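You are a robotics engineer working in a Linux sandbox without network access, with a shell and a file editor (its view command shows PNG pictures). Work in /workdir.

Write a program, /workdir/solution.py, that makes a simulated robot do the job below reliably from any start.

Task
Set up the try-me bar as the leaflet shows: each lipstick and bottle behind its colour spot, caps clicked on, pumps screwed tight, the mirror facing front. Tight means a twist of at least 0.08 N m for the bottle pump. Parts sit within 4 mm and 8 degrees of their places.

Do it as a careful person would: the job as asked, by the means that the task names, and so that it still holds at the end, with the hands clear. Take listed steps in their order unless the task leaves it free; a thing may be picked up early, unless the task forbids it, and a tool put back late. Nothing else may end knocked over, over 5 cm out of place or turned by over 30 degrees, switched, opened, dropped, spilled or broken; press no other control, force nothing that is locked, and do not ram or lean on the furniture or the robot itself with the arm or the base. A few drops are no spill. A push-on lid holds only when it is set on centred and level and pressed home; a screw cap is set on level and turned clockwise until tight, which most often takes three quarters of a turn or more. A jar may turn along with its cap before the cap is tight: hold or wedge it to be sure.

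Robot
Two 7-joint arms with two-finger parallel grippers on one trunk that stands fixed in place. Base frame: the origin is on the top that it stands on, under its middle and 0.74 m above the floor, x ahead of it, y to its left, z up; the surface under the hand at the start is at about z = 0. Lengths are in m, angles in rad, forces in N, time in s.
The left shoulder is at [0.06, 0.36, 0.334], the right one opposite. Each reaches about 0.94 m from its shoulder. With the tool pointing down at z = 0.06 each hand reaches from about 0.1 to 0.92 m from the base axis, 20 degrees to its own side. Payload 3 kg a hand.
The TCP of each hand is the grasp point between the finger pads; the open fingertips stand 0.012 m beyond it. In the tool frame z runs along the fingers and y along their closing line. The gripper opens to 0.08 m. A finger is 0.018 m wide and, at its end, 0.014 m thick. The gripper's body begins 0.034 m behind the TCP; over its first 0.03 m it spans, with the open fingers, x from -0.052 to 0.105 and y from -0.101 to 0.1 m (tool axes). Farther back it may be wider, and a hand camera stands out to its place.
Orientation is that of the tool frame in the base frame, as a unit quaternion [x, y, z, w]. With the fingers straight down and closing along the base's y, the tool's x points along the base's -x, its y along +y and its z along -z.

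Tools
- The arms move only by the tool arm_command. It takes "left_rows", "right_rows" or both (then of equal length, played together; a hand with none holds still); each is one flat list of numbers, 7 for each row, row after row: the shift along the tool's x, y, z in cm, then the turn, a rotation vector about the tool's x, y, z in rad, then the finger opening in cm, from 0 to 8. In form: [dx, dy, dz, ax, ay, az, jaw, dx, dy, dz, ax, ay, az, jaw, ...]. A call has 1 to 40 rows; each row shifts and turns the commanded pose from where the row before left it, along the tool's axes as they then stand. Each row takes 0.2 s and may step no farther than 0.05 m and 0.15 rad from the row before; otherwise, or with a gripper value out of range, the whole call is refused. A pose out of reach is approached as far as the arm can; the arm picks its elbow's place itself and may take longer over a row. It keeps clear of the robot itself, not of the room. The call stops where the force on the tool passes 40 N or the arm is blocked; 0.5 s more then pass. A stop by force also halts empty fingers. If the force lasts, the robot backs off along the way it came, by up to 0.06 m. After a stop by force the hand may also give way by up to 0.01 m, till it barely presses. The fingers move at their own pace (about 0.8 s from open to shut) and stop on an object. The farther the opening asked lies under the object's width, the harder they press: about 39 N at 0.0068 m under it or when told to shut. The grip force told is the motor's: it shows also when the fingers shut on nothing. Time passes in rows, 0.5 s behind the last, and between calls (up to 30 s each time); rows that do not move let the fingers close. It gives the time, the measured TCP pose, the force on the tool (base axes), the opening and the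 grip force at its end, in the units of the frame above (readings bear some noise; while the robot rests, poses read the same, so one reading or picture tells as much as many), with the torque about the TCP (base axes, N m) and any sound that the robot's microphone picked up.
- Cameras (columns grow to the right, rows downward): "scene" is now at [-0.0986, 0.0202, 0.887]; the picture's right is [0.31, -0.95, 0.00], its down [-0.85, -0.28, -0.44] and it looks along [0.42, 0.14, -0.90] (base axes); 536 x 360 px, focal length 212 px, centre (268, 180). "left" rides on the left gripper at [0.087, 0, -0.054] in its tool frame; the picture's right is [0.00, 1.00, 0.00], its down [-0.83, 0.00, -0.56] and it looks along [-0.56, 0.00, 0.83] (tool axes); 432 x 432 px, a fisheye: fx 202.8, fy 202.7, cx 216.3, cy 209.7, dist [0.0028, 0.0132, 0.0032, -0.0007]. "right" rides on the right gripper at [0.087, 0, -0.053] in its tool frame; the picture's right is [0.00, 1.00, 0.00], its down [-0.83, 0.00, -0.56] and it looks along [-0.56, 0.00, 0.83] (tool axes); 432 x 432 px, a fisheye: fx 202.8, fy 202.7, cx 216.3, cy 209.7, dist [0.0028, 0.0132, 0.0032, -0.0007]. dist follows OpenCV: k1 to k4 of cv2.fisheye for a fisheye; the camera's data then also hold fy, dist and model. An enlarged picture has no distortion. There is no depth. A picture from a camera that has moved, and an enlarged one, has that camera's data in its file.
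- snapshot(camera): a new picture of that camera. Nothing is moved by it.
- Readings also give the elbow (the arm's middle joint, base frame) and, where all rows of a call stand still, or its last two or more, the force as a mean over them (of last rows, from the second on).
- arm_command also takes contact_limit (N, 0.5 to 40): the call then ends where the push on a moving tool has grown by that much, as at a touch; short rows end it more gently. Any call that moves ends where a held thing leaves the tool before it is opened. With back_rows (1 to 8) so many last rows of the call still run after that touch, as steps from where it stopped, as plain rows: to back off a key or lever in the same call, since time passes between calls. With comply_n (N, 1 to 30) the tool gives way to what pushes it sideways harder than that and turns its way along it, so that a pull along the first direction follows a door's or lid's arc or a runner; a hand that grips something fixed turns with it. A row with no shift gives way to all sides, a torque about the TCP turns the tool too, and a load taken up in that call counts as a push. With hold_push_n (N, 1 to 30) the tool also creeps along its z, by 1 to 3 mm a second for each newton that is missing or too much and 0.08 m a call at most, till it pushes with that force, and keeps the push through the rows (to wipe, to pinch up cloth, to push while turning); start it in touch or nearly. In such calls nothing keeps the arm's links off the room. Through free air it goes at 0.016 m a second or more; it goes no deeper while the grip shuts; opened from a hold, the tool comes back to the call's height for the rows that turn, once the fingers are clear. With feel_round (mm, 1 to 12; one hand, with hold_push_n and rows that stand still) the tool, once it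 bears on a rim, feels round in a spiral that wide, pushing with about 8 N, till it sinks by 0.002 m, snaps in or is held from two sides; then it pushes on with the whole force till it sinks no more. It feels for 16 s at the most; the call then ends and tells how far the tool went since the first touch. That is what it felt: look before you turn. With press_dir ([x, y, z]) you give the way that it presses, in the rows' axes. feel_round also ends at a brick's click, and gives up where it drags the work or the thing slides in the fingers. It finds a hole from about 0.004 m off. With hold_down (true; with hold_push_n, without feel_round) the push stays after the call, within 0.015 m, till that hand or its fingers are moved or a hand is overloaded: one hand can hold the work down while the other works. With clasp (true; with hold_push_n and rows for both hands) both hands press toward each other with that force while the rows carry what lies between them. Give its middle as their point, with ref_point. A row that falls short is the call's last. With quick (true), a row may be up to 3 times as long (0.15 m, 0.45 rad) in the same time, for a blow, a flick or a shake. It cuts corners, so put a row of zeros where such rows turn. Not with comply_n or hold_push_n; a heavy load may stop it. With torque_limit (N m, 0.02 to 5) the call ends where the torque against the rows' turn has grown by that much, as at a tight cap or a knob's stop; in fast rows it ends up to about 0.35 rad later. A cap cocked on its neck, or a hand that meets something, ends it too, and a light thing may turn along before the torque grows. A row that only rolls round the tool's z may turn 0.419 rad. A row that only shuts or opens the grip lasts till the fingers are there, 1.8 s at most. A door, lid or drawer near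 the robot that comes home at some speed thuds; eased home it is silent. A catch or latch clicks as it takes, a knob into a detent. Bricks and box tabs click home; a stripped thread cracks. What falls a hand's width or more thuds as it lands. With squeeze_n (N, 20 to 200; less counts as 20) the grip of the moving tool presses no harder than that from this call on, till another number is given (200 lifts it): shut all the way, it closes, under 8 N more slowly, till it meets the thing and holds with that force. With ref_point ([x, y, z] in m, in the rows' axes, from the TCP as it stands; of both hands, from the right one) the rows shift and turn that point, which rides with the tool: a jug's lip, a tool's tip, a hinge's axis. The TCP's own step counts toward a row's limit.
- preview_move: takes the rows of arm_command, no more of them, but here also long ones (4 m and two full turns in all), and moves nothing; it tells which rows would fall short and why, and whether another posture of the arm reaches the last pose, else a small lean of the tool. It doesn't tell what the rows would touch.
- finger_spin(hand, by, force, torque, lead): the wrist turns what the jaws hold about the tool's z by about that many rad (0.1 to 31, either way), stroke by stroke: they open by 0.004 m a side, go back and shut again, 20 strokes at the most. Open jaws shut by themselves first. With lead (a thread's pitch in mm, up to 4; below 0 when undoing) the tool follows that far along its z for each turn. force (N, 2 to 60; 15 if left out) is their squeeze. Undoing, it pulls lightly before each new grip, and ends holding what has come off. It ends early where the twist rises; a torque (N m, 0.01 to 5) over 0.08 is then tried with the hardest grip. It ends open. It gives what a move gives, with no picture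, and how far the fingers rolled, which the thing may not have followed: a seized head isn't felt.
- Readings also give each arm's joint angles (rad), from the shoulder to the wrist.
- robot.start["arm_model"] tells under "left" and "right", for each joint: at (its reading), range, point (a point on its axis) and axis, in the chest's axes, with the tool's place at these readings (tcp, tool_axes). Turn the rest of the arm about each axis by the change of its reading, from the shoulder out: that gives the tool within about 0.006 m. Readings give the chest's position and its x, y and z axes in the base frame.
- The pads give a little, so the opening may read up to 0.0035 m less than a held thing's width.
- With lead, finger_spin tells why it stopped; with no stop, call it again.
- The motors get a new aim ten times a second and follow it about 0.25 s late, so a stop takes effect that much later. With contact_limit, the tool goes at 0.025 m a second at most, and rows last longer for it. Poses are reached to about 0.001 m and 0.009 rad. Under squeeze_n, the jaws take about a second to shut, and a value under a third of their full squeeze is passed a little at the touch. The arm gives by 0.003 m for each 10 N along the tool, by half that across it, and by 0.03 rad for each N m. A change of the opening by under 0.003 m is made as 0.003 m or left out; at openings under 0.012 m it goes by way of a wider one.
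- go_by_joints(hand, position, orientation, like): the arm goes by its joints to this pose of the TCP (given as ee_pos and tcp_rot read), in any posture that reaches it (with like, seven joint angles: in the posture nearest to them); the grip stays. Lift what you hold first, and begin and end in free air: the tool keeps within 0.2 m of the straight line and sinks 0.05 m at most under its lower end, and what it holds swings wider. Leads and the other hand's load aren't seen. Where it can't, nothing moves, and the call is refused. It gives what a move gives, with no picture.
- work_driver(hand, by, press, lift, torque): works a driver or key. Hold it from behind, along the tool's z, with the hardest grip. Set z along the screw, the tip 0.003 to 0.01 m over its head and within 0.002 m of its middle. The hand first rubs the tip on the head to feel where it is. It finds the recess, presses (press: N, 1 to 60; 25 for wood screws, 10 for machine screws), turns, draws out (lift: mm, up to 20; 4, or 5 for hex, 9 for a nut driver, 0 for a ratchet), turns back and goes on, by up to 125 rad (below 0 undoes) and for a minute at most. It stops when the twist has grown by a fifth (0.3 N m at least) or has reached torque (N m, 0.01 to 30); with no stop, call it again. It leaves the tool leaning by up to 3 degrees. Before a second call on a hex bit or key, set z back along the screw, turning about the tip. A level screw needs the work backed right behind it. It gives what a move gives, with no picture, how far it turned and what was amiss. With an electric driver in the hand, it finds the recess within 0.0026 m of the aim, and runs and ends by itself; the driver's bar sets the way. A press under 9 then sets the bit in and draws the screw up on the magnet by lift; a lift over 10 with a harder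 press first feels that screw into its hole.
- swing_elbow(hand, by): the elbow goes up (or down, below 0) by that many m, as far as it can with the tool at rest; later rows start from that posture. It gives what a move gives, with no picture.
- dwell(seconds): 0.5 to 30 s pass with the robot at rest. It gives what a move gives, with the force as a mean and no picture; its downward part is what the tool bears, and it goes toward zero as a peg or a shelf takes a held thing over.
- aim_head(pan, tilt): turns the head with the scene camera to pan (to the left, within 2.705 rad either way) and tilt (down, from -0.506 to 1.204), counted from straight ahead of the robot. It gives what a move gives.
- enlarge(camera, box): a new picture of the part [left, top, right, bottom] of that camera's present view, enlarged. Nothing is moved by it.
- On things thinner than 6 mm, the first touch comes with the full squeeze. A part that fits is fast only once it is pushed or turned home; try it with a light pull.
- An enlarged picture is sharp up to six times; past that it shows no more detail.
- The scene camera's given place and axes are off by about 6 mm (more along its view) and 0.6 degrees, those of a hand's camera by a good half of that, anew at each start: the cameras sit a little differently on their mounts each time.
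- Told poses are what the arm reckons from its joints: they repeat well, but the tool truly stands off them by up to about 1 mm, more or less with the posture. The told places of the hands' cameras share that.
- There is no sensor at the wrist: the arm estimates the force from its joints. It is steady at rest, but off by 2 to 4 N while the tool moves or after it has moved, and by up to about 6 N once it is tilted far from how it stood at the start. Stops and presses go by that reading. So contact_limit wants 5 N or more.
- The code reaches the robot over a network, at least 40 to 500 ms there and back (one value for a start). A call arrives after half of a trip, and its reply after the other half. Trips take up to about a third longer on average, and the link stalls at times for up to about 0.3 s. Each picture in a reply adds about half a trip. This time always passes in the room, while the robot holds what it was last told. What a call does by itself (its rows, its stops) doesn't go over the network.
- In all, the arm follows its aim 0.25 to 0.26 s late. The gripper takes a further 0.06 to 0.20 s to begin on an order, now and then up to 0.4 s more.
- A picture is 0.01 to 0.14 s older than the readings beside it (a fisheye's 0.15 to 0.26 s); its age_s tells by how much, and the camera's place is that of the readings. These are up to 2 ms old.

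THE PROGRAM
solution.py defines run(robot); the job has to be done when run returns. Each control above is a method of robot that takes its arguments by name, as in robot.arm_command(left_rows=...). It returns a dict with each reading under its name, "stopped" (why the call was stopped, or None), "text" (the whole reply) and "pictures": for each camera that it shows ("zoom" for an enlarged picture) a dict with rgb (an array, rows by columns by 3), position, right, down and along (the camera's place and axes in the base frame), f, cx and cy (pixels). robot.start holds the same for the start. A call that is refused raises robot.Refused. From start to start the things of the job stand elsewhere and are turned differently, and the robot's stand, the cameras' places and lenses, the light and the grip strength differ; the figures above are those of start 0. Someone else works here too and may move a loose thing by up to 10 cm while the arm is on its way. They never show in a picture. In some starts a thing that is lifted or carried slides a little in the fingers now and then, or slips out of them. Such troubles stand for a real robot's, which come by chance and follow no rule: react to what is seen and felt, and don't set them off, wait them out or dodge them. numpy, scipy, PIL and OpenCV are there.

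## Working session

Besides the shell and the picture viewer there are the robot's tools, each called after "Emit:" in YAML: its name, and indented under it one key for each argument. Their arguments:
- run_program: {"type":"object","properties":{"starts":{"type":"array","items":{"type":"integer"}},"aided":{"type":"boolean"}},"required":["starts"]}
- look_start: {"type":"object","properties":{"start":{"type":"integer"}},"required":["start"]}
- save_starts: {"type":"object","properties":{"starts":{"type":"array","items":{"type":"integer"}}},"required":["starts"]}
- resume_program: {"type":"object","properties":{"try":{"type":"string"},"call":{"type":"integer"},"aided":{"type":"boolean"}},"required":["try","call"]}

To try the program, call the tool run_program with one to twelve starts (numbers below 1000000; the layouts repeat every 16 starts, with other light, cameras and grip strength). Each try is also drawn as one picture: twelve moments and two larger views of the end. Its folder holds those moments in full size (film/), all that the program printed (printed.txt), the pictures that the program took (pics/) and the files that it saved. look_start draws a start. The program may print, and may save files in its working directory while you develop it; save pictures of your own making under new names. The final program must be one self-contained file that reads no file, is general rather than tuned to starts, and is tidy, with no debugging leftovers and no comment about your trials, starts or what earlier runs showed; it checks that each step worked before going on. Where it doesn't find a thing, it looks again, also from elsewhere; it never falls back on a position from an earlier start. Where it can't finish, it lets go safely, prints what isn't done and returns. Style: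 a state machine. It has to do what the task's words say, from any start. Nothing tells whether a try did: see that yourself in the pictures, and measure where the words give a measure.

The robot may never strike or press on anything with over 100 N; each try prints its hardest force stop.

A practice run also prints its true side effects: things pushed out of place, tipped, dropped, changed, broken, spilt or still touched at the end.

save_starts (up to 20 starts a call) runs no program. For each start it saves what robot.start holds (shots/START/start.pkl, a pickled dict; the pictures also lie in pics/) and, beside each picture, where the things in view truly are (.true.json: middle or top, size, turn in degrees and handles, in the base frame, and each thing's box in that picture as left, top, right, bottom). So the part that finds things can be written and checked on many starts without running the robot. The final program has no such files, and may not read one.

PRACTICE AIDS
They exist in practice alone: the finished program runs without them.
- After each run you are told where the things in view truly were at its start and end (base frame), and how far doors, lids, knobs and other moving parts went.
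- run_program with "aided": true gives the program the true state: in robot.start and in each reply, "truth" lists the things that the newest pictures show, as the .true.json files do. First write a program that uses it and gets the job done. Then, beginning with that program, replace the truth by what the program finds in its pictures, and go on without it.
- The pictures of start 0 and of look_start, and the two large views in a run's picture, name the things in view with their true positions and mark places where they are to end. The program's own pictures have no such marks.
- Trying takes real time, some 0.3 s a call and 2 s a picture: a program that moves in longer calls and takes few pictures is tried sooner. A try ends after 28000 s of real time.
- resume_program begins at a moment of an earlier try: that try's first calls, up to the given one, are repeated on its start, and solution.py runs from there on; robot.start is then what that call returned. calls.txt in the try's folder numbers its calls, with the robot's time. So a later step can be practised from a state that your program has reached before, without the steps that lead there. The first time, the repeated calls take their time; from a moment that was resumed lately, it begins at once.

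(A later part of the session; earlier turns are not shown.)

```bash
cd /workdir && ls -la . src dev && cat src/p1_geom.py src/p2_view.py
```

```text
.:
total 72
drwxr-xr-x  9 agent agent  4096 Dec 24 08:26 .
drwxr-xr-x 22 root  root   4096 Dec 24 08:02 ..
drwxr-xr-x  2 agent agent  4096 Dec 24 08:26 dev
-rw-r--r--  1 agent agent   530 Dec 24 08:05 mont.py
drwxr-xr-x  2 agent agent  4096 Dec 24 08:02 pics
drwxr-xr-x 24 agent agent  4096 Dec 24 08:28 runs
drwxr-xr-x 18 agent agent  4096 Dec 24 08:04 shots
-rw-r--r--  1 agent agent 25508 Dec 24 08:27 solution.py
drwxr-xr-x  2 agent agent  4096 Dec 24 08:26 src
drwxr-xr-x  3 agent agent  4096 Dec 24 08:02 start0
drwxr-xr-x  2 agent agent  4096 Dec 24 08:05 v

dev:
total 44
drwxr-xr-x 2 agent agent 4096 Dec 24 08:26 .
drwxr-xr-x 9 agent agent 4096 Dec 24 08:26 ..
-rw-r--r-- 1 agent agent 2816 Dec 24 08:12 base0.py
-rw-r--r-- 1 agent agent 3149 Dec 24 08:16 cal0.py
-rw-r--r-- 1 agent agent  470 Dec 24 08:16 cal1.pkl
-rw-r--r-- 1 agent agent 1256 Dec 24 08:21 dbg.py
-rw-r--r-- 1 agent agent 3564 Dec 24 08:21 dims.py
-rw-r--r-- 1 agent agent 2849 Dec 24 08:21 exp1.py
-rw-r--r-- 1 agent agent 1660 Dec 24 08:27 exp2.py
-rw-r--r-- 1 agent agent  935 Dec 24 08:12 show.py
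-rw-r--r-- 1 agent agent  555 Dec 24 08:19 util.py

src:
total 40
drwxr-xr-x 2 agent agent 4096 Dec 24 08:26 .
drwxr-xr-x 9 agent agent 4096 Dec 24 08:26 ..
-rw-r--r-- 1 agent agent 5590 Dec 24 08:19 p1_geom.py
-rw-r--r-- 1 agent agent 7530 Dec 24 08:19 p2_view.py
-rw-r--r-- 1 agent agent 6045 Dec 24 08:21 p3_arm.py
-rw-r--r-- 1 agent agent  484 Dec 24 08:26 p4_things.py
-rw-r--r-- 1 agent agent 2972 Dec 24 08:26 p5_find.py
"""Sets up the try-me bar: bottles, pumps, swab pot and mirror, lipsticks, caps.

Lengths are in metres, angles in radians, poses are 4x4 matrices in the base frame.
"""
import itertools

import cv2
import numpy as np
from scipy.optimize import least_squares, linear_sum_assignment
from scipy.spatial.transform import Rotation

MM = 1e-3
DEG = np.pi / 180


# ---------------------------------------------------------------- poses

def pose(position=(0, 0, 0), turn=(0, 0, 0)):
    """The pose with this position and this rotation vector."""
    T = np.eye(4)
    T[:3, :3] = Rotation.from_rotvec(np.array(turn, float)).as_matrix()
    T[:3, 3] = position
    return T


def upright(x=0.0, y=0.0, z=0.0, yaw=0.0):
    return pose((x, y, z), (0, 0, yaw))


def raised(T, by):
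    return upright(z=by) @ T


def inverse(T):
    return np.linalg.inv(T)


def apply(T, points):
    return np.asarray(points) @ T[:3, :3].T + T[:3, 3]


def turn_of(T):
    return Rotation.from_matrix(T[:3, :3]).as_rotvec()


def yaw_of(T):
    return np.arctan2(T[1, 0], T[0, 0])


def lean_of(T):
    return np.arccos(np.clip(T[2, 2], -1, 1))


def norm(v):
    return np.linalg.norm(v, axis=-1)


def unit(v):
    return v / np.maximum(norm(v), 1e-12)[..., None]


def wrapped(angle, period=2 * np.pi):
    return (angle + period / 2) % period - period / 2


def gap(A, B):
    """The level distance between two poses."""
    return norm(A[:2, 3] - B[:2, 3])


# ---------------------------------------------------------------- shapes

def line(a, b, step):
    """Points and tangents along a straight edge."""
    a, b = np.array(a, float), np.array(b, float)
    n = int(np.clip(norm(b - a) / step, 2, 24))
    share = (np.arange(n)[:, None] + 1) / (n + 1)
    return a + share * (b - a), np.tile(unit(b - a), (n, 1))


def circle(x, y, z, radius, step):
    """Points and tangents along a level circle."""
    a = np.linspace(0, 2 * np.pi, max(12, int(2 * np.pi * radius / step)), endpoint=False)
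    return (np.c_[x + radius * np.cos(a), y + radius * np.sin(a), z + 0 * a],
            np.c_[-np.sin(a), np.cos(a), 0 * a])


class Block:
    """A box with level faces; its sizes are given in mm."""

    def __init__(self, width, depth, low, high, x=0, y=0):
        self.middle = np.array([x, y, (low + high) / 2]) * MM
        self.half = np.array([width, depth, high - low]) * MM / 2

    def distance(self, points):
        q = np.abs(points - self.middle) - self.half
        return norm(np.maximum(q, 0)) + np.minimum(q.max(-1), 0)

    def edges(self, eye, step):
        signs = [np.array(s) for s in itertools.product((-1, 1), repeat=3)]
        return [line(self.middle + a * self.half, self.middle + b * self.half, step)
                for a, b in itertools.combinations(signs, 2)
                if (a != b).sum() == 1 and (self.half[2] > 0 or a[2] == b[2] == 1)]


class Round(Block):
    """An upright cylinder; its sizes are given in mm."""

    def __init__(self, diameter, low, high, x=0, y=0):
        super().__init__(diameter, diameter, low, high, x, y)

    def distance(self, points):
        p = points - self.middle
        q = np.stack([norm(p[..., :2]), np.abs(p[..., 2])], -1) - self.half[1:]
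        return norm(np.maximum(q, 0)) + np.minimum(q.max(-1), 0)

    def edges(self, eye, step):
        (x, y, z), (radius, _, half) = self.middle, self.half
        edges = [circle(x, y, level, radius, step) for level in {z - half, z + half}]
        away = np.hypot(eye[0] - x, eye[1] - y)
        if half > 0 and away > 1.2 * radius:
            for side in (-1, 1):
                a = np.arctan2(eye[1] - y, eye[0] - x) + side * np.arccos(radius / away)
                u, v = x + radius * np.cos(a), y + radius * np.sin(a)
                edges.append(line((u, v, z - half), (u, v, z + half), step))
        return edges


class Shape:
    """Solids with sharp edges, flat marks on them, and soft solids that only take up room.

    The origin is in the middle of the foot; period is the turn after which it looks the same.
    """

    def __init__(self, solids, marks=(), soft=(), period=0.0, step=1.5 * MM):
        self.drawn = [*solids, *marks]
        self.solids = [*solids, *soft]
        self.period, self.step = period, step
        self.low = np.min([s.middle - s.half for s in self.solids], 0)
        self.high = np.max([s.middle + s.half for s in self.solids], 0)
        self.corners = np.array(list(itertools.product(*zip(self.low, self.high))))

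    def distance(self, points):
        return np.min([s.distance(points) for s in self.solids], 0)

    def hides(self, eye, points):
        """Which of the points the shape hides from the eye (all in its own frame)."""
        way = eye - points
        with np.errstate(divide="ignore", invalid="ignore"):
            a, b = (self.low - points) / way, (self.high - points) / way
        enter, leave = np.minimum(a, b).max(1).clip(0, 1), np.maximum(a, b).min(1).clip(0, 1)
        hidden = leave > enter
        share = enter[hidden, None] + (leave - enter)[hidden, None] * np.linspace(0, 1, 40) ** 1.5
        rays = points[hidden, None] + share[..., None] * way[hidden, None]
        hidden[hidden] = (self.distance(rays) < -0.05 * MM).any(1)
        return hidden

    def edges(self, eye):
        """Points and tangents of the edges that show from the eye."""
        pieces = [piece for s in self.drawn for piece in s.edges(eye, self.step)]
        points, tangents = (np.concatenate(part) for part in zip(*pieces))
        shown = ~self.hides(eye, points)
        return points[shown], tangents[shown]


# ---------------------------------------------------------------- pictures

def sample(image, pixels):
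    """The image's values at these (column, row) places, interpolated."""
    flat = np.float32(pixels).reshape(-1, 2)
    grid = np.pad(flat, ((0, -len(flat) % 512), (0, 0))).reshape(-1, 512, 2)
    values = cv2.remap(image, grid, None, cv2.INTER_LINEAR, borderMode=cv2.BORDER_REPLICATE)
    return values.reshape(grid.size // 2, -1)[:len(flat)].reshape(pixels.shape[:-1] + image.shape[2:])


class View:
    """An enlarged picture with its camera; mend corrects the camera's told pose."""

    def __init__(self, picture, mend):
        told = np.eye(4)
        axes = np.array([picture["right"], picture["down"], picture["along"]]).T
        told[:3, :3] = Rotation.from_matrix(axes).as_matrix()
        told[:3, 3] = picture["position"]
        self.told, self.camera = told, told @ mend
        self.f = picture["f"]
        self.centre = np.array([picture["cx"], picture["cy"]]) - 0.5
        self.rgb = cv2.GaussianBlur(np.float32(picture["rgb"]), (0, 0), 0.8)
        self.tone = np.log(self.rgb + 25)
        self.size = np.array(self.rgb.shape[1::-1])
        self.screens = []

    @property
    def eye(self):
        return self.camera[:3, 3]

    def project(self, points):
        q = (points - self.eye) @ self.camera[:3, :3]
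        return q[..., :2] / np.maximum(q[..., 2:], 1e-4) * self.f + self.centre

    def on_level(self, pixels, z):
        """Where the rays through these pixels meet the level z."""
        flat = (pixels - self.centre) / self.f
        rays = np.concatenate([flat, np.ones_like(flat[..., :1])], -1) @ self.camera[:3, :3].T
        return self.eye + rays * (z - self.eye[2]) / np.minimum(rays[..., 2:], -1e-4)

    def shows(self, points, margin=3):
        pixels = self.project(points)
        return ((pixels > margin) & (pixels < self.size - 1 - margin)).all(-1)

    def pixel(self, point):
        """The size of a pixel at this point."""
        return max((point - self.eye) @ self.camera[:3, 2], 0.01) / self.f

    def outline(self, shape, T):
        """The shape's visible edge points (own frame), their pixels and their normals there."""
        points, tangents = shape.edges(apply(inverse(T), self.eye))
        shown = self.shows(apply(T, points))
        for other, at in self.screens:
            shown &= ~other.hides(apply(inverse(at), self.eye), apply(inverse(at) @ T, points))
        points, tangents = points[shown], tangents[shown]
        pixels = self.project(apply(T, points))
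        along = self.project(apply(T, points + 0.1 * MM * tangents)) - pixels
        long = norm(along) * self.pixel(T[:3, 3]) > 0.02 * MM
        return points[long], pixels[long], unit(along[long])[:, ::-1] * (1, -1)

    def edges_near(self, pixels, normals, reach):
        """For each pixel, the offset along its normal to the likeliest edge, and that edge's strength."""
        offsets = np.arange(-reach - 1.5, reach + 1.6, 0.5)
        across = pixels[:, None] + offsets[:, None] * normals[:, None]
        aside = normals[:, None, ::-1] * (1, -1)
        profile = np.mean([sample(self.tone, across + k * aside) for k in (-2, -1, 0, 1, 2)], 0)
        slope, offsets = norm(profile[:, 2:] - profile[:, :-2]), offsets[2:-2]
        before, here, after = slope[:, :-2], slope[:, 1:-1], slope[:, 2:]
        peaks = here * ((here >= before) & (here >= after))
        best = (np.sqrt(peaks) * np.exp(-(offsets / reach) ** 2)).argmax(1)
        before, here, after, strength = (a[np.arange(len(best)), best] for a in (before, here, after, peaks))
        finer = 0.25 * (after - before) / np.maximum(2 * here - before - after, 1e-6)
        return offsets[best] + finer.clip(-0.25, 0.25), strength


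FAINT_EDGE = 0.012
ON_TABLE = (1, 1, 0, 0, 0, 1)


def fit_edges(views, shape, T, free=ON_TABLE, reaches=(2, 1.2, 0.8, 0.6), axes=None):
    """Moves the shape till its edges lie on the pictures' edges.

    free marks the shifts and turns that may change, in the frame axes (the shape's own if left
    out); reaches are the search widths in mm. Returns the pose and the share of the outline seen.
    """
    free, seen = np.flatnonzero(free), 0.0
    nudges = np.diag([0.1 * MM] * 3 + [0.003] * 3)[free]

    def moved(by):
        frame = T if axes is None else axes
        return frame @ pose(by[:3], by[3:]) @ inverse(frame) @ T

    for reach in reaches:
        rows = []
        for view in views:
            points, pixels, normals = view.outline(shape, T)
            if len(points) < 10:
                continue
            width = max(reach * MM / view.pixel(apply(T, points.mean(0))), 2.0)
            offsets, strength = view.edges_near(pixels, normals, width)
            slopes = [((view.project(apply(moved(n), points)) - pixels) * normals).sum(1) for n in nudges]
            rows.append(np.column_stack([strength, offsets / width, *(s / width for s in slopes)]))
        if not rows:
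            return T, 0.0
        rows = np.concatenate(rows)
        strength, offsets, slopes = rows[:, 0], rows[:, 1], rows[:, 2:]
        trust = strength ** 2 / (strength ** 2 + (2 * FAINT_EDGE) ** 2)
        step = np.zeros(len(free))
        for spread in (0.7, 0.5, 0.3, 0.3):
            weights = trust / (1 + ((offsets - slopes @ step) / spread) ** 2) ** 2
            step = np.linalg.solve(slopes.T * weights @ slopes + 1e-3 * np.eye(len(free)),
                                   slopes.T * weights @ offsets)
        T = moved(step @ nudges)
        seen = np.mean((strength > FAINT_EDGE) & (np.abs(offsets - slopes @ step) < 0.5))
    return T, seen


def search_edges(views, shape, guesses, shifts, blur):
    """Of all guessed poses, each moved by all shifts, the one whose outline meets the most edges."""
    scores = np.zeros((len(guesses), len(shifts)))
    for view in views:
        sigma = max(blur / view.pixel(guesses[0][:3, 3]), 0.7)
        soft = cv2.GaussianBlur(view.tone, (0, 0), sigma)
        gx, gy = (cv2.Sobel(soft, cv2.CV_32F, *d) * (np.hypot(sigma, 1.2) / 10) for d in ((1, 0), (0, 1)))
        power = (gx * gx + gy * gy).sum(-1) + (3 * FAINT_EDGE) ** 2
        grain = np.float32(np.dstack([(gx * gx - gy * gy).sum(-1), 2 * (gx * gy).sum(-1)]) / power[..., None] ** 0.85)
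        for k, T in enumerate(guesses):
            points, _, normals = view.outline(shape, T)
            if len(points) >= 10:
                nx, ny = normals.T
                met = sample(grain, view.project(apply(T, points) + shifts[:, None]))
                scores[k] += (met * np.c_[nx * nx - ny * ny, 2 * nx * ny]).sum(-1).clip(0).mean(1)
    guess, shift = np.unravel_index(scores.argmax(), scores.shape)
    return pose(shifts[shift]) @ guesses[guess]


def spread_over(u, v, reach, step):
    """A grid of shifts along the directions u and v."""
    ticks = np.arange(-round(reach / step), round(reach / step) + 1) * step
    return (ticks[:, None, None] * np.asarray(u) + ticks[None, :, None] * np.asarray(v)).reshape(-1, 3)


def fit_standing(views, shape, T, reach, any_turn=False):
    """Finds a standing thing within reach of the pose T. Returns its pose and the share seen."""
    step = max(reach / 10, 0.8 * MM)
    turns = np.arange(0, shape.period, 6 * DEG) if any_turn and shape.period else [0.0]
    T = search_edges(views, shape, [T @ upright(yaw=a) for a in turns],
                     spread_over((1, 0, 0), (0, 1, 0), reach, step), step / 2)
    return fit_edges(views, shape, T, (1, 1, 0, 0, 0, shape.period > 0))
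```

```bash
cd /workdir && cat src/p3_arm.py src/p4_things.py src/p5_find.py
```

```text
# ---------------------------------------------------------------- the robot

DOWN = pose(turn=(0, np.pi, 0))
CAMERA_MOUNT = pose((0.087, 0, -0.0535), (0, -0.595, 0)) @ upright(yaw=np.pi / 2)
WIDE_OPEN = 0.08
ROW_LIMIT = 40


class Setback(Exception):
    """A step did not go as planned; the job takes stock and tries again."""


def hand_shape(opening):
    """The gripper with its camera and the wrist, in the tool's frame."""
    half = opening / MM / 2
    fingers = [Block(width, outer - inner, low, high, y=side * (half + (outer + inner) / 2))
               for side in (-1, 1)
               for width, inner, outer, low, high in ((18, 0, 15, -7, 12), (20, 6, 21, -15, -7), (21, 9, 27, -34, -15))]
    return Shape([*fingers, Block(46, 206, -55, -34), Block(64, 206, -110, -55), Block(28, 34, -91, -50, x=-42),
                  Block(40, 32, -90, -60, x=93), Block(18, 32, -60, -52, x=91), Block(50, 14, -105, -72, x=55),
                  Block(50, 180, -165, -110), Round(112, -290, -110)])


def steps_between(A, B, stride):
    """The poses along the straight way from A to B."""
    turn = turn_of(inverse(A) @ B)
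    n = int(max(norm(B[:3, 3] - A[:3, 3]) / stride, norm(turn) / min(0.14, 5 * stride))) + 1
    return [pose((B[:3, 3] - A[:3, 3]) * k / n) @ A @ pose(turn=turn * k / n) for k in range(1, n + 1)]


class Rig:
    """The robot with its newest readings and its scene camera."""

    def __init__(self, robot):
        self.robot, self.readings = robot, robot.start
        self.scene = robot.start["pictures"].get("scene") or robot.snapshot(camera="scene")["pictures"]["scene"]
        self.mend = np.eye(4)
        self.arms = [Arm(self, "left"), Arm(self, "right")]

    def act(self, control, **arguments):
        self.readings = getattr(self.robot, control)(**arguments)
        return self.readings

    def enlarge(self, camera, pixels, size, mend):
        low = np.clip(pixels.min(0), 0, np.array(size) - 24)
        high = np.clip(pixels.max(0), low + 24, size)
        reply = self.robot.enlarge(camera=camera, box=[float(v) for v in (*low, *high)])
        return View(reply["pictures"]["zoom"], mend)

    def look(self, points):
        """A picture of these points from the scene camera."""
        whole = View(self.scene, self.mend)
        return self.enlarge("scene", whole.project(points), whole.size, self.mend)


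class Arm:
    """One arm with its gripper and camera; aim is the pose that it was last told."""

    def __init__(self, rig, side):
        self.rig, self.side = rig, side
        self.sign = 1 if side == "left" else -1
        self.shoulder = np.array([0.06, 0.36 * self.sign, 0.334])
        self.lens = rig.robot.start["pictures"].get(side) or rig.robot.snapshot(camera=side)["pictures"][side]
        self.mend = np.eye(4)
        self.aim, self.jaw = self.tool, WIDE_OPEN

    def reading(self, name):
        return np.array(self.rig.readings[f"{self.side}_{name}"])

    @property
    def tool(self):
        return pose(self.reading("ee_pos"), Rotation.from_quat(self.reading("tcp_rot")).as_rotvec())

    @property
    def opening(self):
        return float(self.reading("opening"))

    def rows(self, poses):
        rows = []
        for A, B in zip([self.aim, *poses], poses):
            step = inverse(A) @ B
            rows += [*step[:3, 3] * 100, *turn_of(step), self.jaw * 100]
        return {f"{self.side}_rows": [float(v) for v in rows]}

    def reaches(self, path):
        return "every row is in reach" in self.rig.robot.preview_move(**self.rows(path))["text"]

    def play(self, poses, **options):
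        """Plays one row for each pose. Returns the reply; the aim follows where the arm stopped short."""
        reply = self.rig.act("arm_command", **self.rows(poses), **options)
        miss = inverse(poses[-1]) @ self.tool
        short = norm(miss[:3, 3]) > 2.5 * MM or norm(turn_of(miss)) > 0.025
        self.aim = self.tool if short or reply["stopped"] or "hold_push_n" in options else poses[-1]
        return reply

    def move(self, *path, stride=0.035):
        """Moves through free air along straight lines."""
        poses = [T for A, B in zip([self.aim, *path], path) for T in steps_between(A, B, stride)] + [path[-1]]
        for first in range(0, len(poses), ROW_LIMIT):
            stretch = poses[first:first + ROW_LIMIT]
            stopped = self.play(stretch)["stopped"]
            miss = inverse(stretch[-1]) @ self.tool
            if stopped or norm(miss[:3, 3]) > 6 * MM or norm(turn_of(miss)) > 0.05:
                raise Setback(f"the {self.side} arm did not get there ({stopped or 'out of reach'})")

    def settle(self, goal, point=(0, 0, 0), within=0.35 * MM):
        """Nudges the tool till its point is level with where the goal pose puts it."""
        for _ in range(4):
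            miss = (apply(goal, point) - apply(self.tool, point)) * (1, 1, 0)
            if norm(miss) < within:
                break
            self.play([pose(0.8 * miss) @ self.aim])

    def feel_down(self, depth, force):
        """Goes straight down by depth or till the push has grown by force. Returns the reply."""
        return self.play(steps_between(self.aim, raised(self.aim, -depth), max(2 * MM, depth / 35)),
                         contact_limit=force)

    def grip(self, opening, **options):
        self.jaw = min(opening, WIDE_OPEN)
        return self.play([self.aim] * 2, **options)

    def look(self, points):
        """A picture of these points from the hand's camera, which knows what the hand hides."""
        q = apply(inverse(self.tool @ CAMERA_MOUNT @ self.mend), points)
        angle = np.arctan2(norm(q[:, :2]), q[:, 2])
        bent = angle * np.polyval([*self.lens["dist"][::-1], 1], angle ** 2)
        pixels = unit(q[:, :2]) * bent[:, None] * self.lens["f"] + (self.lens["cx"], self.lens["cy"])
        view = self.rig.enlarge(self.side, pixels, self.lens["rgb"].shape[1::-1], self.mend)
        view.screens.append((Shape(hand_shape(self.opening).solids[:7]), self.tool))
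        return view


# ---------------------------------------------------------------- the things of the job

BAR_TOP = 32
LIPSTICK_COLUMNS, BOTTLE_COLUMNS = (-99, -33, 33, 99), (-112, -46)
SPOTS = ([Round(22, BAR_TOP, BAR_TOP, x, -56) for x in LIPSTICK_COLUMNS]
         + [Round(20, BAR_TOP, BAR_TOP, x, 8) for x in BOTTLE_COLUMNS])
SPOT_PLACES = np.array([spot.middle for spot in SPOTS])
BAR = Shape([], [*SPOTS, Block(290, 144, BAR_TOP, BAR_TOP)], [Block(290, 144, 0, BAR_TOP)], 2 * np.pi, 3 * MM)


# ---------------------------------------------------------------- finding things

def area(x0, x1, y0, y1, high=0.0):
    """The corners of a stretch of the table."""
    return np.array(list(itertools.product((x0, x1), (y0, y1), (0, high))))


def disc(radius):
    return cv2.getStructuringElement(cv2.MORPH_ELLIPSE, (2 * int(radius) + 1,) * 2)


def peaks(response, apart, floor, most):
    """The (column, row) of the highest local maxima."""
    rows, columns = np.nonzero((response >= cv2.dilate(response, disc(apart))) & (response > floor))
    order = np.argsort(-response[rows, columns])[:most]
    return np.c_[columns[order], rows[order]]


def find_bar(view):
    """The bar's pose, from its pattern of bright spots on black, or None."""
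    cell = 2 * MM
    corners = view.on_level(np.array(list(itertools.product(*zip((0, 0), view.size)))), 0)
    low, high = np.maximum(corners.min(0), -1), np.minimum(corners.max(0), 1)
    x, y = np.meshgrid(np.arange(low[0], high[0], cell), np.arange(low[1], high[1], cell))
    plan = sample(view.tone, view.project(np.dstack([x, y, 0 * x + BAR_TOP * MM]))).max(-1)
    ring = disc(8) - np.pad(disc(7), 1)
    spotty = (cv2.erode(plan, disc(3)) - cv2.dilate(plan, ring)).clip(0)
    spots = low[:2] + cell * peaks(cv2.GaussianBlur(spotty, (0, 0), 1.5), 5, 0.02, 40)
    near_spot = np.minimum(cv2.dilate(spotty, disc(2)), 0.3)
    best, most = None, 1.3
    for a, b in itertools.permutations(spots, 2):
        if abs(norm(b - a) - norm(SPOT_PLACES[3] - SPOT_PLACES[0])) < 10 * MM:
            T = upright(*(a + b) / 2, yaw=np.arctan2(*(b - a)[::-1])) @ upright(y=-SPOT_PLACES[0, 1])
            score = sample(near_spot, (apply(T, SPOT_PLACES) - low)[:, :2] / cell).sum()
            if score > most:
                best, most = T, score
    return None if best is None else fit_standing([view], BAR, best, 4 * MM)[0]


def calibrate(views, bar, bar_known=False):
    """The correction of a camera's told pose, and the bar's pose, from that camera's views of the bar."""
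    sights = []
    for view in views:
        T = fit_standing([view], BAR, bar, 25 * MM)[0]
        T, seen = fit_edges([view], BAR, T, [1] * 6, (4, 3, 2, 1.2, 0.8, 0.6))
        if seen > 0.5:
            sights.append((view, view.project(apply(T, SPOT_PLACES))))
    if len(sights) < min(3, len(views)):
        raise Setback("a camera does not show the bar well enough")

    def misses(x):
        spots = apply(bar @ upright(x[6], x[7], 0, x[8]), SPOT_PLACES)
        found = [x[:3] / (6 * MM), x[3:6] / (0.6 * DEG), x[6:] / (1e-5 if bar_known else 0.05)]
        for view, pixels in sights:
            view.camera = view.told @ pose(x[:3], x[3:6])
            found.append((view.project(spots) - pixels).ravel() * view.pixel(spots.mean(0)) / (0.3 * MM))
        return np.concatenate(found)

    x = least_squares(misses, np.zeros(9), x_scale=MM, loss="soft_l1").x
    return pose(x[:3], x[3:6]), bar @ upright(x[6], x[7], 0, x[8])
```

```bash
cd /workdir && cat dev/util.py dev/show.py dev/dbg.py dev/exp1.py dev/exp2.py
```

```text
import pickle,sys,glob,numpy as np,cv2
sys.path.insert(0,'/workdir/dev'); from show import sheet
np.set_printoptions(precision=2,suppress=True,linewidth=160)
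for _f in sorted(glob.glob('/workdir/src/p*.py')): exec(compile(open(_f).read(),_f,'exec'))
def draw(v,items,s=1):
    im=cv2.resize(np.uint8(v.rgb.clip(0,255)),None,fx=s,fy=s,interpolation=cv2.INTER_CUBIC)
    for sh,T in items:
        for u in v.outline(sh,T)[1]: cv2.circle(im,tuple(np.int32(((u+.5)*s-.5)*16)),10,(0,255,0),-1,cv2.LINE_AA,4)
    return im[::-1,::-1] if v.size[0]==432 else im
import sys,pickle,numpy as np,cv2
from PIL import Image
def sheet(ims,out,cols=4,scale=1.0,labels=None):
    ims=[cv2.resize(np.ascontiguousarray(i),None,fx=scale,fy=scale,interpolation=cv2.INTER_AREA if scale<1 else cv2.INTER_CUBIC) for i in ims]
    h=max(i.shape[0] for i in ims);w=max(i.shape[1] for i in ims);cols=min(cols,len(ims));rows=(len(ims)+cols-1)//cols
    M=np.zeros((rows*h,cols*w,3),np.uint8)
    for k,i in enumerate(ims):
        if labels: cv2.putText(i,str(labels[k]),(3,14),0,0.45,(255,255,0),1,cv2.LINE_AA)
        M[k//cols*h:k//cols*h+i.shape[0],k%cols*w:k%cols*w+i.shape[1]]=i
    Image.fromarray(M).save(out)
if __name__=='__main__':
    L=pickle.load(open(sys.argv[1],'rb'))
    idx=eval(sys.argv[2],{'L':L,'tag':lambda t:[i for i,e in enumerate(L) if t in e['tag']]})
    sheet([L[i]['pic']['rgb'][::-1,::-1] for i in idx],'v/a.png',int(sys.argv[3]),float(sys.argv[4]),[f"{i} {L[i]['tag']}" for i in idx])

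# ---- development logging
import pickle as _pk, time as _time
LOG=[]
_act=Rig.act
def _extra(r): return [l for l in r['text'].split('\n') if not l.startswith(('t:','left','right','chest','head'))]
def _act2(self,control,**a):
    r=_act(self,control,**a)
    h=a.get('hand') or ('left' if 'left_rows' in a else 'right')
    o={k:v for k,v in a.items() if 'rows' not in k and k!='hand'}
    if o or r['stopped'] or _extra(r):
        print(f"    t={r['t']} {h[0]} {o} p={np.round(np.array(r[h+'_ee_pos'])*1000,1)} F={r[h+'_force']} T={r[h+'_wrist_torque']} o={r[h+'_opening']*1000:.1f}/{r[h+'_gripper_force']}",r['stopped'] or '',_extra(r) or '')
    return r
Rig.act=_act2
_enl=Rig.enlarge
TAG=['']
def _enl2(self,camera,pixels,size,mend):
    v=_enl(self,camera,pixels,size,mend)
    e=dict(tag=TAG[0],hand=camera,pic=v._pic,mend=mend,t=self.readings['t'])
    for a in self.arms:
        if a.side==camera: e.update(tool=a.tool,opening=a.opening)
    v._id=len(LOG); LOG.append(e); return v
Rig.enlarge=_enl2
_vi=View.__init__
def _vi2(self,p,m): _vi(self,p,m); self._pic=p
View.__init__=_vi2
_run=run
def run(robot):
    np.set_printoptions(precision=2,suppress=True,linewidth=200)
    try: _run(robot)
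    finally: _pk.dump(LOG,open('log.pkl','wb'))

SP=[Round(22,32,32,x,-56) for x in (-99,-33,33,99)]+[Round(20,32,32,x,8) for x in (-112,-46)]
SPOTS=Shape([],SP,[Block(290,144,0,32)],period=2*np.pi,step=3*MM)
BOTTLE=Shape([Block(36,36,0,62),Round(18,62,73)],[Round(12,73,73)],period=np.pi/2)
def run(robot):
    rig=Rig(robot); L,R=rig.arms
    R.mend=pose(np.array([3.25,.68,-.8])*MM,np.array([-2.18,-1.36,7.23])*MM); L.mend=pose(np.array([1.98,-.58,-.83])*MM,np.array([9.89,-2.43,-3.53])*MM)
    bar=upright(.38185,.0728,0,-1.3616)
    place=lambda x,y,z: bar@upright(x*MM,y*MM,z*MM)
    def at(T,z): T=T.copy(); T[2,3]=z; return T
    def cube(T,r): return T[:3,3]+r*np.array(list(itertools.product((-1,1),repeat=3)))
    def carry(a,name,src,dst,h,yaw,yaw2,w,depth,drop=True):
        TAG[0]=name; print(name)
        G=src@upright(z=h*MM,yaw=yaw*DEG)@DOWN; P=dst@upright(z=h*MM,yaw=yaw2*DEG)@DOWN
        a.jaw=(w+16)*MM
        a.move(at(a.aim,.25),at(G,.25),raised(G,.02)); a.settle(G); a.feel_down(.02,8); a.grip(0,squeeze_n=200)
        a.move(at(a.aim,.25),at(P,.25),raised(P,.004)); a.settle(P); a.look(cube(dst,.03))
        a.feel_down(depth*MM,8); print('  foot z',a.tool[2,3]/MM-h,'lateral',(a.tool-P)[:2,3]/MM)
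        if drop: rel(a,w)
    def rel(a,w):
        z=a.tool[2,3]; a.grip((w+12)*MM); print('  released dz',(a.tool[2,3]-z)/MM); a.move(raised(a.aim,.06)); print('  aim err',(a.tool-a.aim)[:3,3]/MM); a.look(cube(raised(a.aim,-.06),.035))
    L.move(upright(.35,.62,.35,.6)@DOWN)
    carry(R,'pecan',upright(.4368,-.122,0,-82*DEG),place(-46,40,32),55,90+90,90,36,36)
    carry(R,'buff',upright(.438,-.183,0,-11*DEG),place(-112,40,32),55,0,90,36,36)
    for (x,y),bx in (((.3572,-.1852),-112),((.350,-.2485),-46)):
        carry(R,'pump',upright(x,y,.056),place(bx,40,140),14.5,0,180,25,75,False)
        R.look(cube(R.tool,.03))
        print(R.play([R.aim]*4,hold_push_n=5)['stopped'])
        for k in range(2):
            r=rig.act('finger_spin',hand='right',by=12,force=20,torque=0.12,lead=3); R.aim=R.tool; print(yaw_of(R.tool@DOWN),r['right_joint angles'])
            R.look(cube(R.tool,.03))
        rel(R,26)
        R.move(at(R.aim,.25),upright(.4,0,.25,.8)@DOWN)
    carry(R,'pot',upright(.5565,-.1834),place(112,40,32),49,0,90,36,36)
    R.move(at(R.aim,.25),upright(.35,-.62,.35,-.6)@DOWN)
    carry(L,'mirror',upright(.3907,.4824,.004,-57.4*DEG)@pose(turn=(-3*DEG,0,0)),place(36,52,32),105,0,0,6,36)
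    carry(L,'ruby',upright(.482,.3406,0,-90.4*DEG),place(-99,-28,32),39.5,90,90,20,30)
    carry(L,'cap',upright(.2385,.0281),place(-99,-28,90),32,0,90,20,45,False)
    L.look(cube(L.tool,.035))
    for f in (8,14,20,28): L.play([L.aim]*5,hold_push_n=f)
    L.look(cube(L.tool,.035)); rel(L,20)
    L.move(at(L.aim,.25),upright(.35,.62,.35,.6)@DOWN)
    rig.look(apply(bar,SPOTS.corners*1.3))
    for t in robot.snapshot(camera='scene')['truth']: print(t)

def run(robot):
    rig=Rig(robot); L,R=rig.arms; truth={}
    def note(r):
        for t in r.get('truth',[]): truth[(t['name'],tuple(t['centre']))]=t
    note(robot.start)
    def at(T,z): T=T.copy(); T[2,3]=z; return T
    park=lambda a: upright(.45,.42*a.sign,.40)@DOWN
    for a in rig.arms: a.move(at(a.aim,.34),park(a))
    r=rig.act('aim_head',pan=0.1,tilt=1.08)
    r=robot.snapshot(camera='scene'); note(r); rig.scene=r['pictures']['scene']
    TAG[0]='over'; bar=find_bar(rig.look(area(.15,.6,-.3,.35)))
    bars=[]
    for a in rig.arms:
        V=[]; TAG[0]='cal'
        for yaw,dx,dy,z in ((30,.04,.08,.27),(0,.02,-.06,.21),(-90,0,.07,.2),(-90,.02,-.1,.29),(-150,-.02,0,.23)):
            T=upright(bar[0,3]+dx,bar[1,3]+dy*a.sign,z,yaw*DEG*a.sign)@DOWN
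            a.move(T); V.append(a.look(apply(bar,BAR.corners*1.15)))
        a.mend,b=calibrate(V,bar); bars.append(b); print(b[:2,3]*1000,round(yaw_of(b)/DEG,2))
        s=a.sign; TAG[0]='hand'
        for x,y,yaw in ((.3,.08,-80),(.42,.3,70),(.55,.29,105),(.45,.45,0),(.48,.6,-91)):
            a.move(upright(x,y*s,.31,yaw*DEG*s)@DOWN)
            if yaw==-80: a.look(area(.1,.32,-.1*s,.25*s,.04))
            else: a.look(area(.22,.55,.28*s,.56*s,.06))
            if yaw<=0: note(robot.snapshot(camera=a.side))
        a.move(park(a))
    TAG[0]='scal'; rig.mend,_=calibrate([rig.look(apply(bar,BAR.corners*1.15))],bars[0],True)
    TAG[0]='tile'
    for x in (.1,.3,.5):
        for y in (-.52,-.14,.24): rig.look(area(x-.01,x+.21,y-.01,y+.39,.04))
    TAG[0]='leaf'; rig.look(area(.42,.75,-.3,.4,.27))
    _pk.dump(dict(truth=list(truth.values()),bar=bars[0]),open('truth.pkl','wb'))
```

```bash
cd /workdir && ls runs runs/011_start0 && python3 -c "
import pickle
d=pickle.load(open('runs/011_start0/truth.pkl','rb'))
for t in d['truth']: print(t)
L=pickle.load(open('runs/011_start0/log.pkl','rb'))
print([(i,e['tag'],e['hand']) for i,e in enumerate(L)])
" && python3 dev/show.py runs/011_start0/log.pkl "tag('hand')" 5 0.9
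```

```text
runs:
002_start1
003_start1
004_start1
005_start1
006_start1
007_start1
008_start6
009_start6
010_start7
010_start8
011_start0
011_start10
011_start11
011_start13
011_start14
011_start15
011_start2
011_start4
011_start5
011_start7
011_start8
011_start9

runs/011_start0:
calls.txt
film
film.png
log.pkl
pics
printed.txt
solution.py
truth.pkl
{'name': 'try-me bar', 'centre': [0.369, 0.036, 0.016], 'size': [0.29, 0.144, 0.032], 'yaw': -95.0, 'tilt': 0, 'foot_top_z': [0.0, 0.032]}
{'name': 'ruby tester lipstick', 'centre': [0.454, 0.269, 0.035], 'size': [0.02, 0.02, 0.07], 'yaw': -114.0, 'tilt': 0, 'foot_top_z': [0.0, 0.071]}
{'name': 'coral tester lipstick', 'centre': [0.334, 0.216, 0.035], 'size': [0.02, 0.02, 0.07], 'yaw': -17.0, 'tilt': 0, 'foot_top_z': [0.0, 0.071]}
{'name': 'petal tester lipstick', 'centre': [0.386, 0.258, 0.035], 'size': [0.02, 0.02, 0.07], 'yaw': -124.0, 'tilt': 0, 'foot_top_z': [0.0, 0.071]}
{'name': 'plum tester lipstick', 'centre': [0.253, 0.235, 0.035], 'size': [0.02, 0.02, 0.07], 'yaw': -99.0, 'tilt': 0, 'foot_top_z': [0.0, 0.071]}
{'name': 'buff tester bottle', 'centre': [0.543, -0.147, 0.037], 'size': [0.036, 0.036, 0.073], 'yaw': -104.0, 'tilt': 0, 'foot_top_z': [0.0, 0.073]}
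{'name': 'pecan tester bottle', 'centre': [0.318, -0.178, 0.037], 'size': [0.036, 0.036, 0.073], 'yaw': 139.0, 'tilt': 0, 'foot_top_z': [0.0, 0.073]}
{'name': 'tester mirror', 'centre': [0.416, 0.469, 0.067], 'size': [0.07, 0.006, 0.125], 'yaw': -95.0, 'tilt': 3, 'foot_top_z': [0.004, 0.129]}
{'name': 'swab pot', 'centre': [0.607, -0.157, 0.039], 'size': [0.036, 0.036, 0.078], 'yaw': 51.0, 'tilt': 0, 'foot_top_z': [0.0, 0.078]}
{'name': 'bottle pump', 'centre': [0.185, -0.155, 0.052], 'size': [0.026, 0.026, 0.088], 'yaw': -52.0, 'tilt': 0, 'foot_top_z': [0.008, 0.096]}
{'name': 'bottle pump', 'centre': [0.224, -0.206, 0.052], 'size': [0.026, 0.026, 0.088], 'yaw': -52.0, 'tilt': 0, 'foot_top_z': [0.008, 0.096]}
{'name': 'mirror rest', 'centre': [0.413, 0.469, 0.011], 'size': [0.096, 0.05, 0.022], 'yaw': -95.0, 'tilt': 0, 'foot_top_z': [0.0, 0.022]}
{'name': 'try-me bar leaflet', 'centre': [0.589, 0.127, 0.133], 'size': [0.42, 0.193, 0.265], 'yaw': -90.0, 'tilt': 0, 'foot_top_z': [0.0, 0.265]}
{'name': 'broad security case', 'centre': [0.445, -0.39, 0.038], 'size': [0.069, 0.043, 0.076], 'yaw': -86.0, 'tilt': 0, 'foot_top_z': [0.0, 0.076]}
{'name': 'slim security case', 'centre': [0.445, -0.495, 0.046], 'size': [0.057, 0.043, 0.092], 'yaw': -98.0, 'tilt': 0, 'foot_top_z': [0.0, 0.092]}
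{'name': 'tall security case', 'centre': [0.335, -0.41, 0.054], 'size': [0.045, 0.043, 0.108], 'yaw': -84.0, 'tilt': 0, 'foot_top_z': [0.0, 0.108]}
{'name': 'squat security case', 'centre': [0.335, -0.5, 0.03], 'size': [0.081, 0.043, 0.06], 'yaw': -95.0, 'tilt': 0, 'foot_top_z': [0.0, 0.06]}
{'name': 'lipstick cap', 'centre': [0.248, 0.11, 0.021], 'size': [0.021, 0.021, 0.042], 'yaw': 140.0, 'tilt': 0, 'foot_top_z': [0.0, 0.042]}
{'name': 'lipstick cap', 'centre': [0.215, 0.054, 0.021], 'size': [0.021, 0.021, 0.042], 'yaw': 85.0, 'tilt': 0, 'foot_top_z': [0.0, 0.042]}
{'name': 'lipstick cap', 'centre': [0.25, -0.031, 0.021], 'size': [0.021, 0.021, 0.042], 'yaw': 82.0, 'tilt': 0, 'foot_top_z': [0.0, 0.042]}
{'name': 'lipstick cap', 'centre': [0.186, -0.031, 0.021], 'size': [0.021, 0.021, 0.042], 'yaw': 84.0, 'tilt': 0, 'foot_top_z': [0.0, 0.042]}
{'name': 'pump holder', 'centre': [0.205, -0.181, 0.028], 'size': [0.11, 0.05, 0.056], 'yaw': -52.0, 'tilt': 0, 'foot_top_z': [0.0, 0.056]}
[(0, 'over', 'scene'), (1, 'cal', 'left'), (2, 'cal', 'left'), (3, 'cal', 'left'), (4, 'cal', 'left'), (5, 'cal', 'left'), (6, 'hand', 'left'), (7, 'hand', 'left'), (8, 'hand', 'left'), (9, 'hand', 'left'), (10, 'hand', 'left'), (11, 'cal', 'right'), (12, 'cal', 'right'), (13, 'cal', 'right'), (14, 'cal', 'right'), (15, 'cal', 'right'), (16, 'hand', 'right'), (17, 'hand', 'right'), (18, 'hand', 'right'), (19, 'hand', 'right'), (20, 'hand', 'right'), (21, 'scal', 'scene'), (22, 'tile', 'scene'), (23, 'tile', 'scene'), (24, 'tile', 'scene'), (25, 'tile', 'scene'), (26, 'tile', 'scene'), (27, 'tile', 'scene'), (28, 'tile', 'scene'), (29, 'tile', 'scene'), (30, 'tile', 'scene'), (31, 'leaf', 'scene')]
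```

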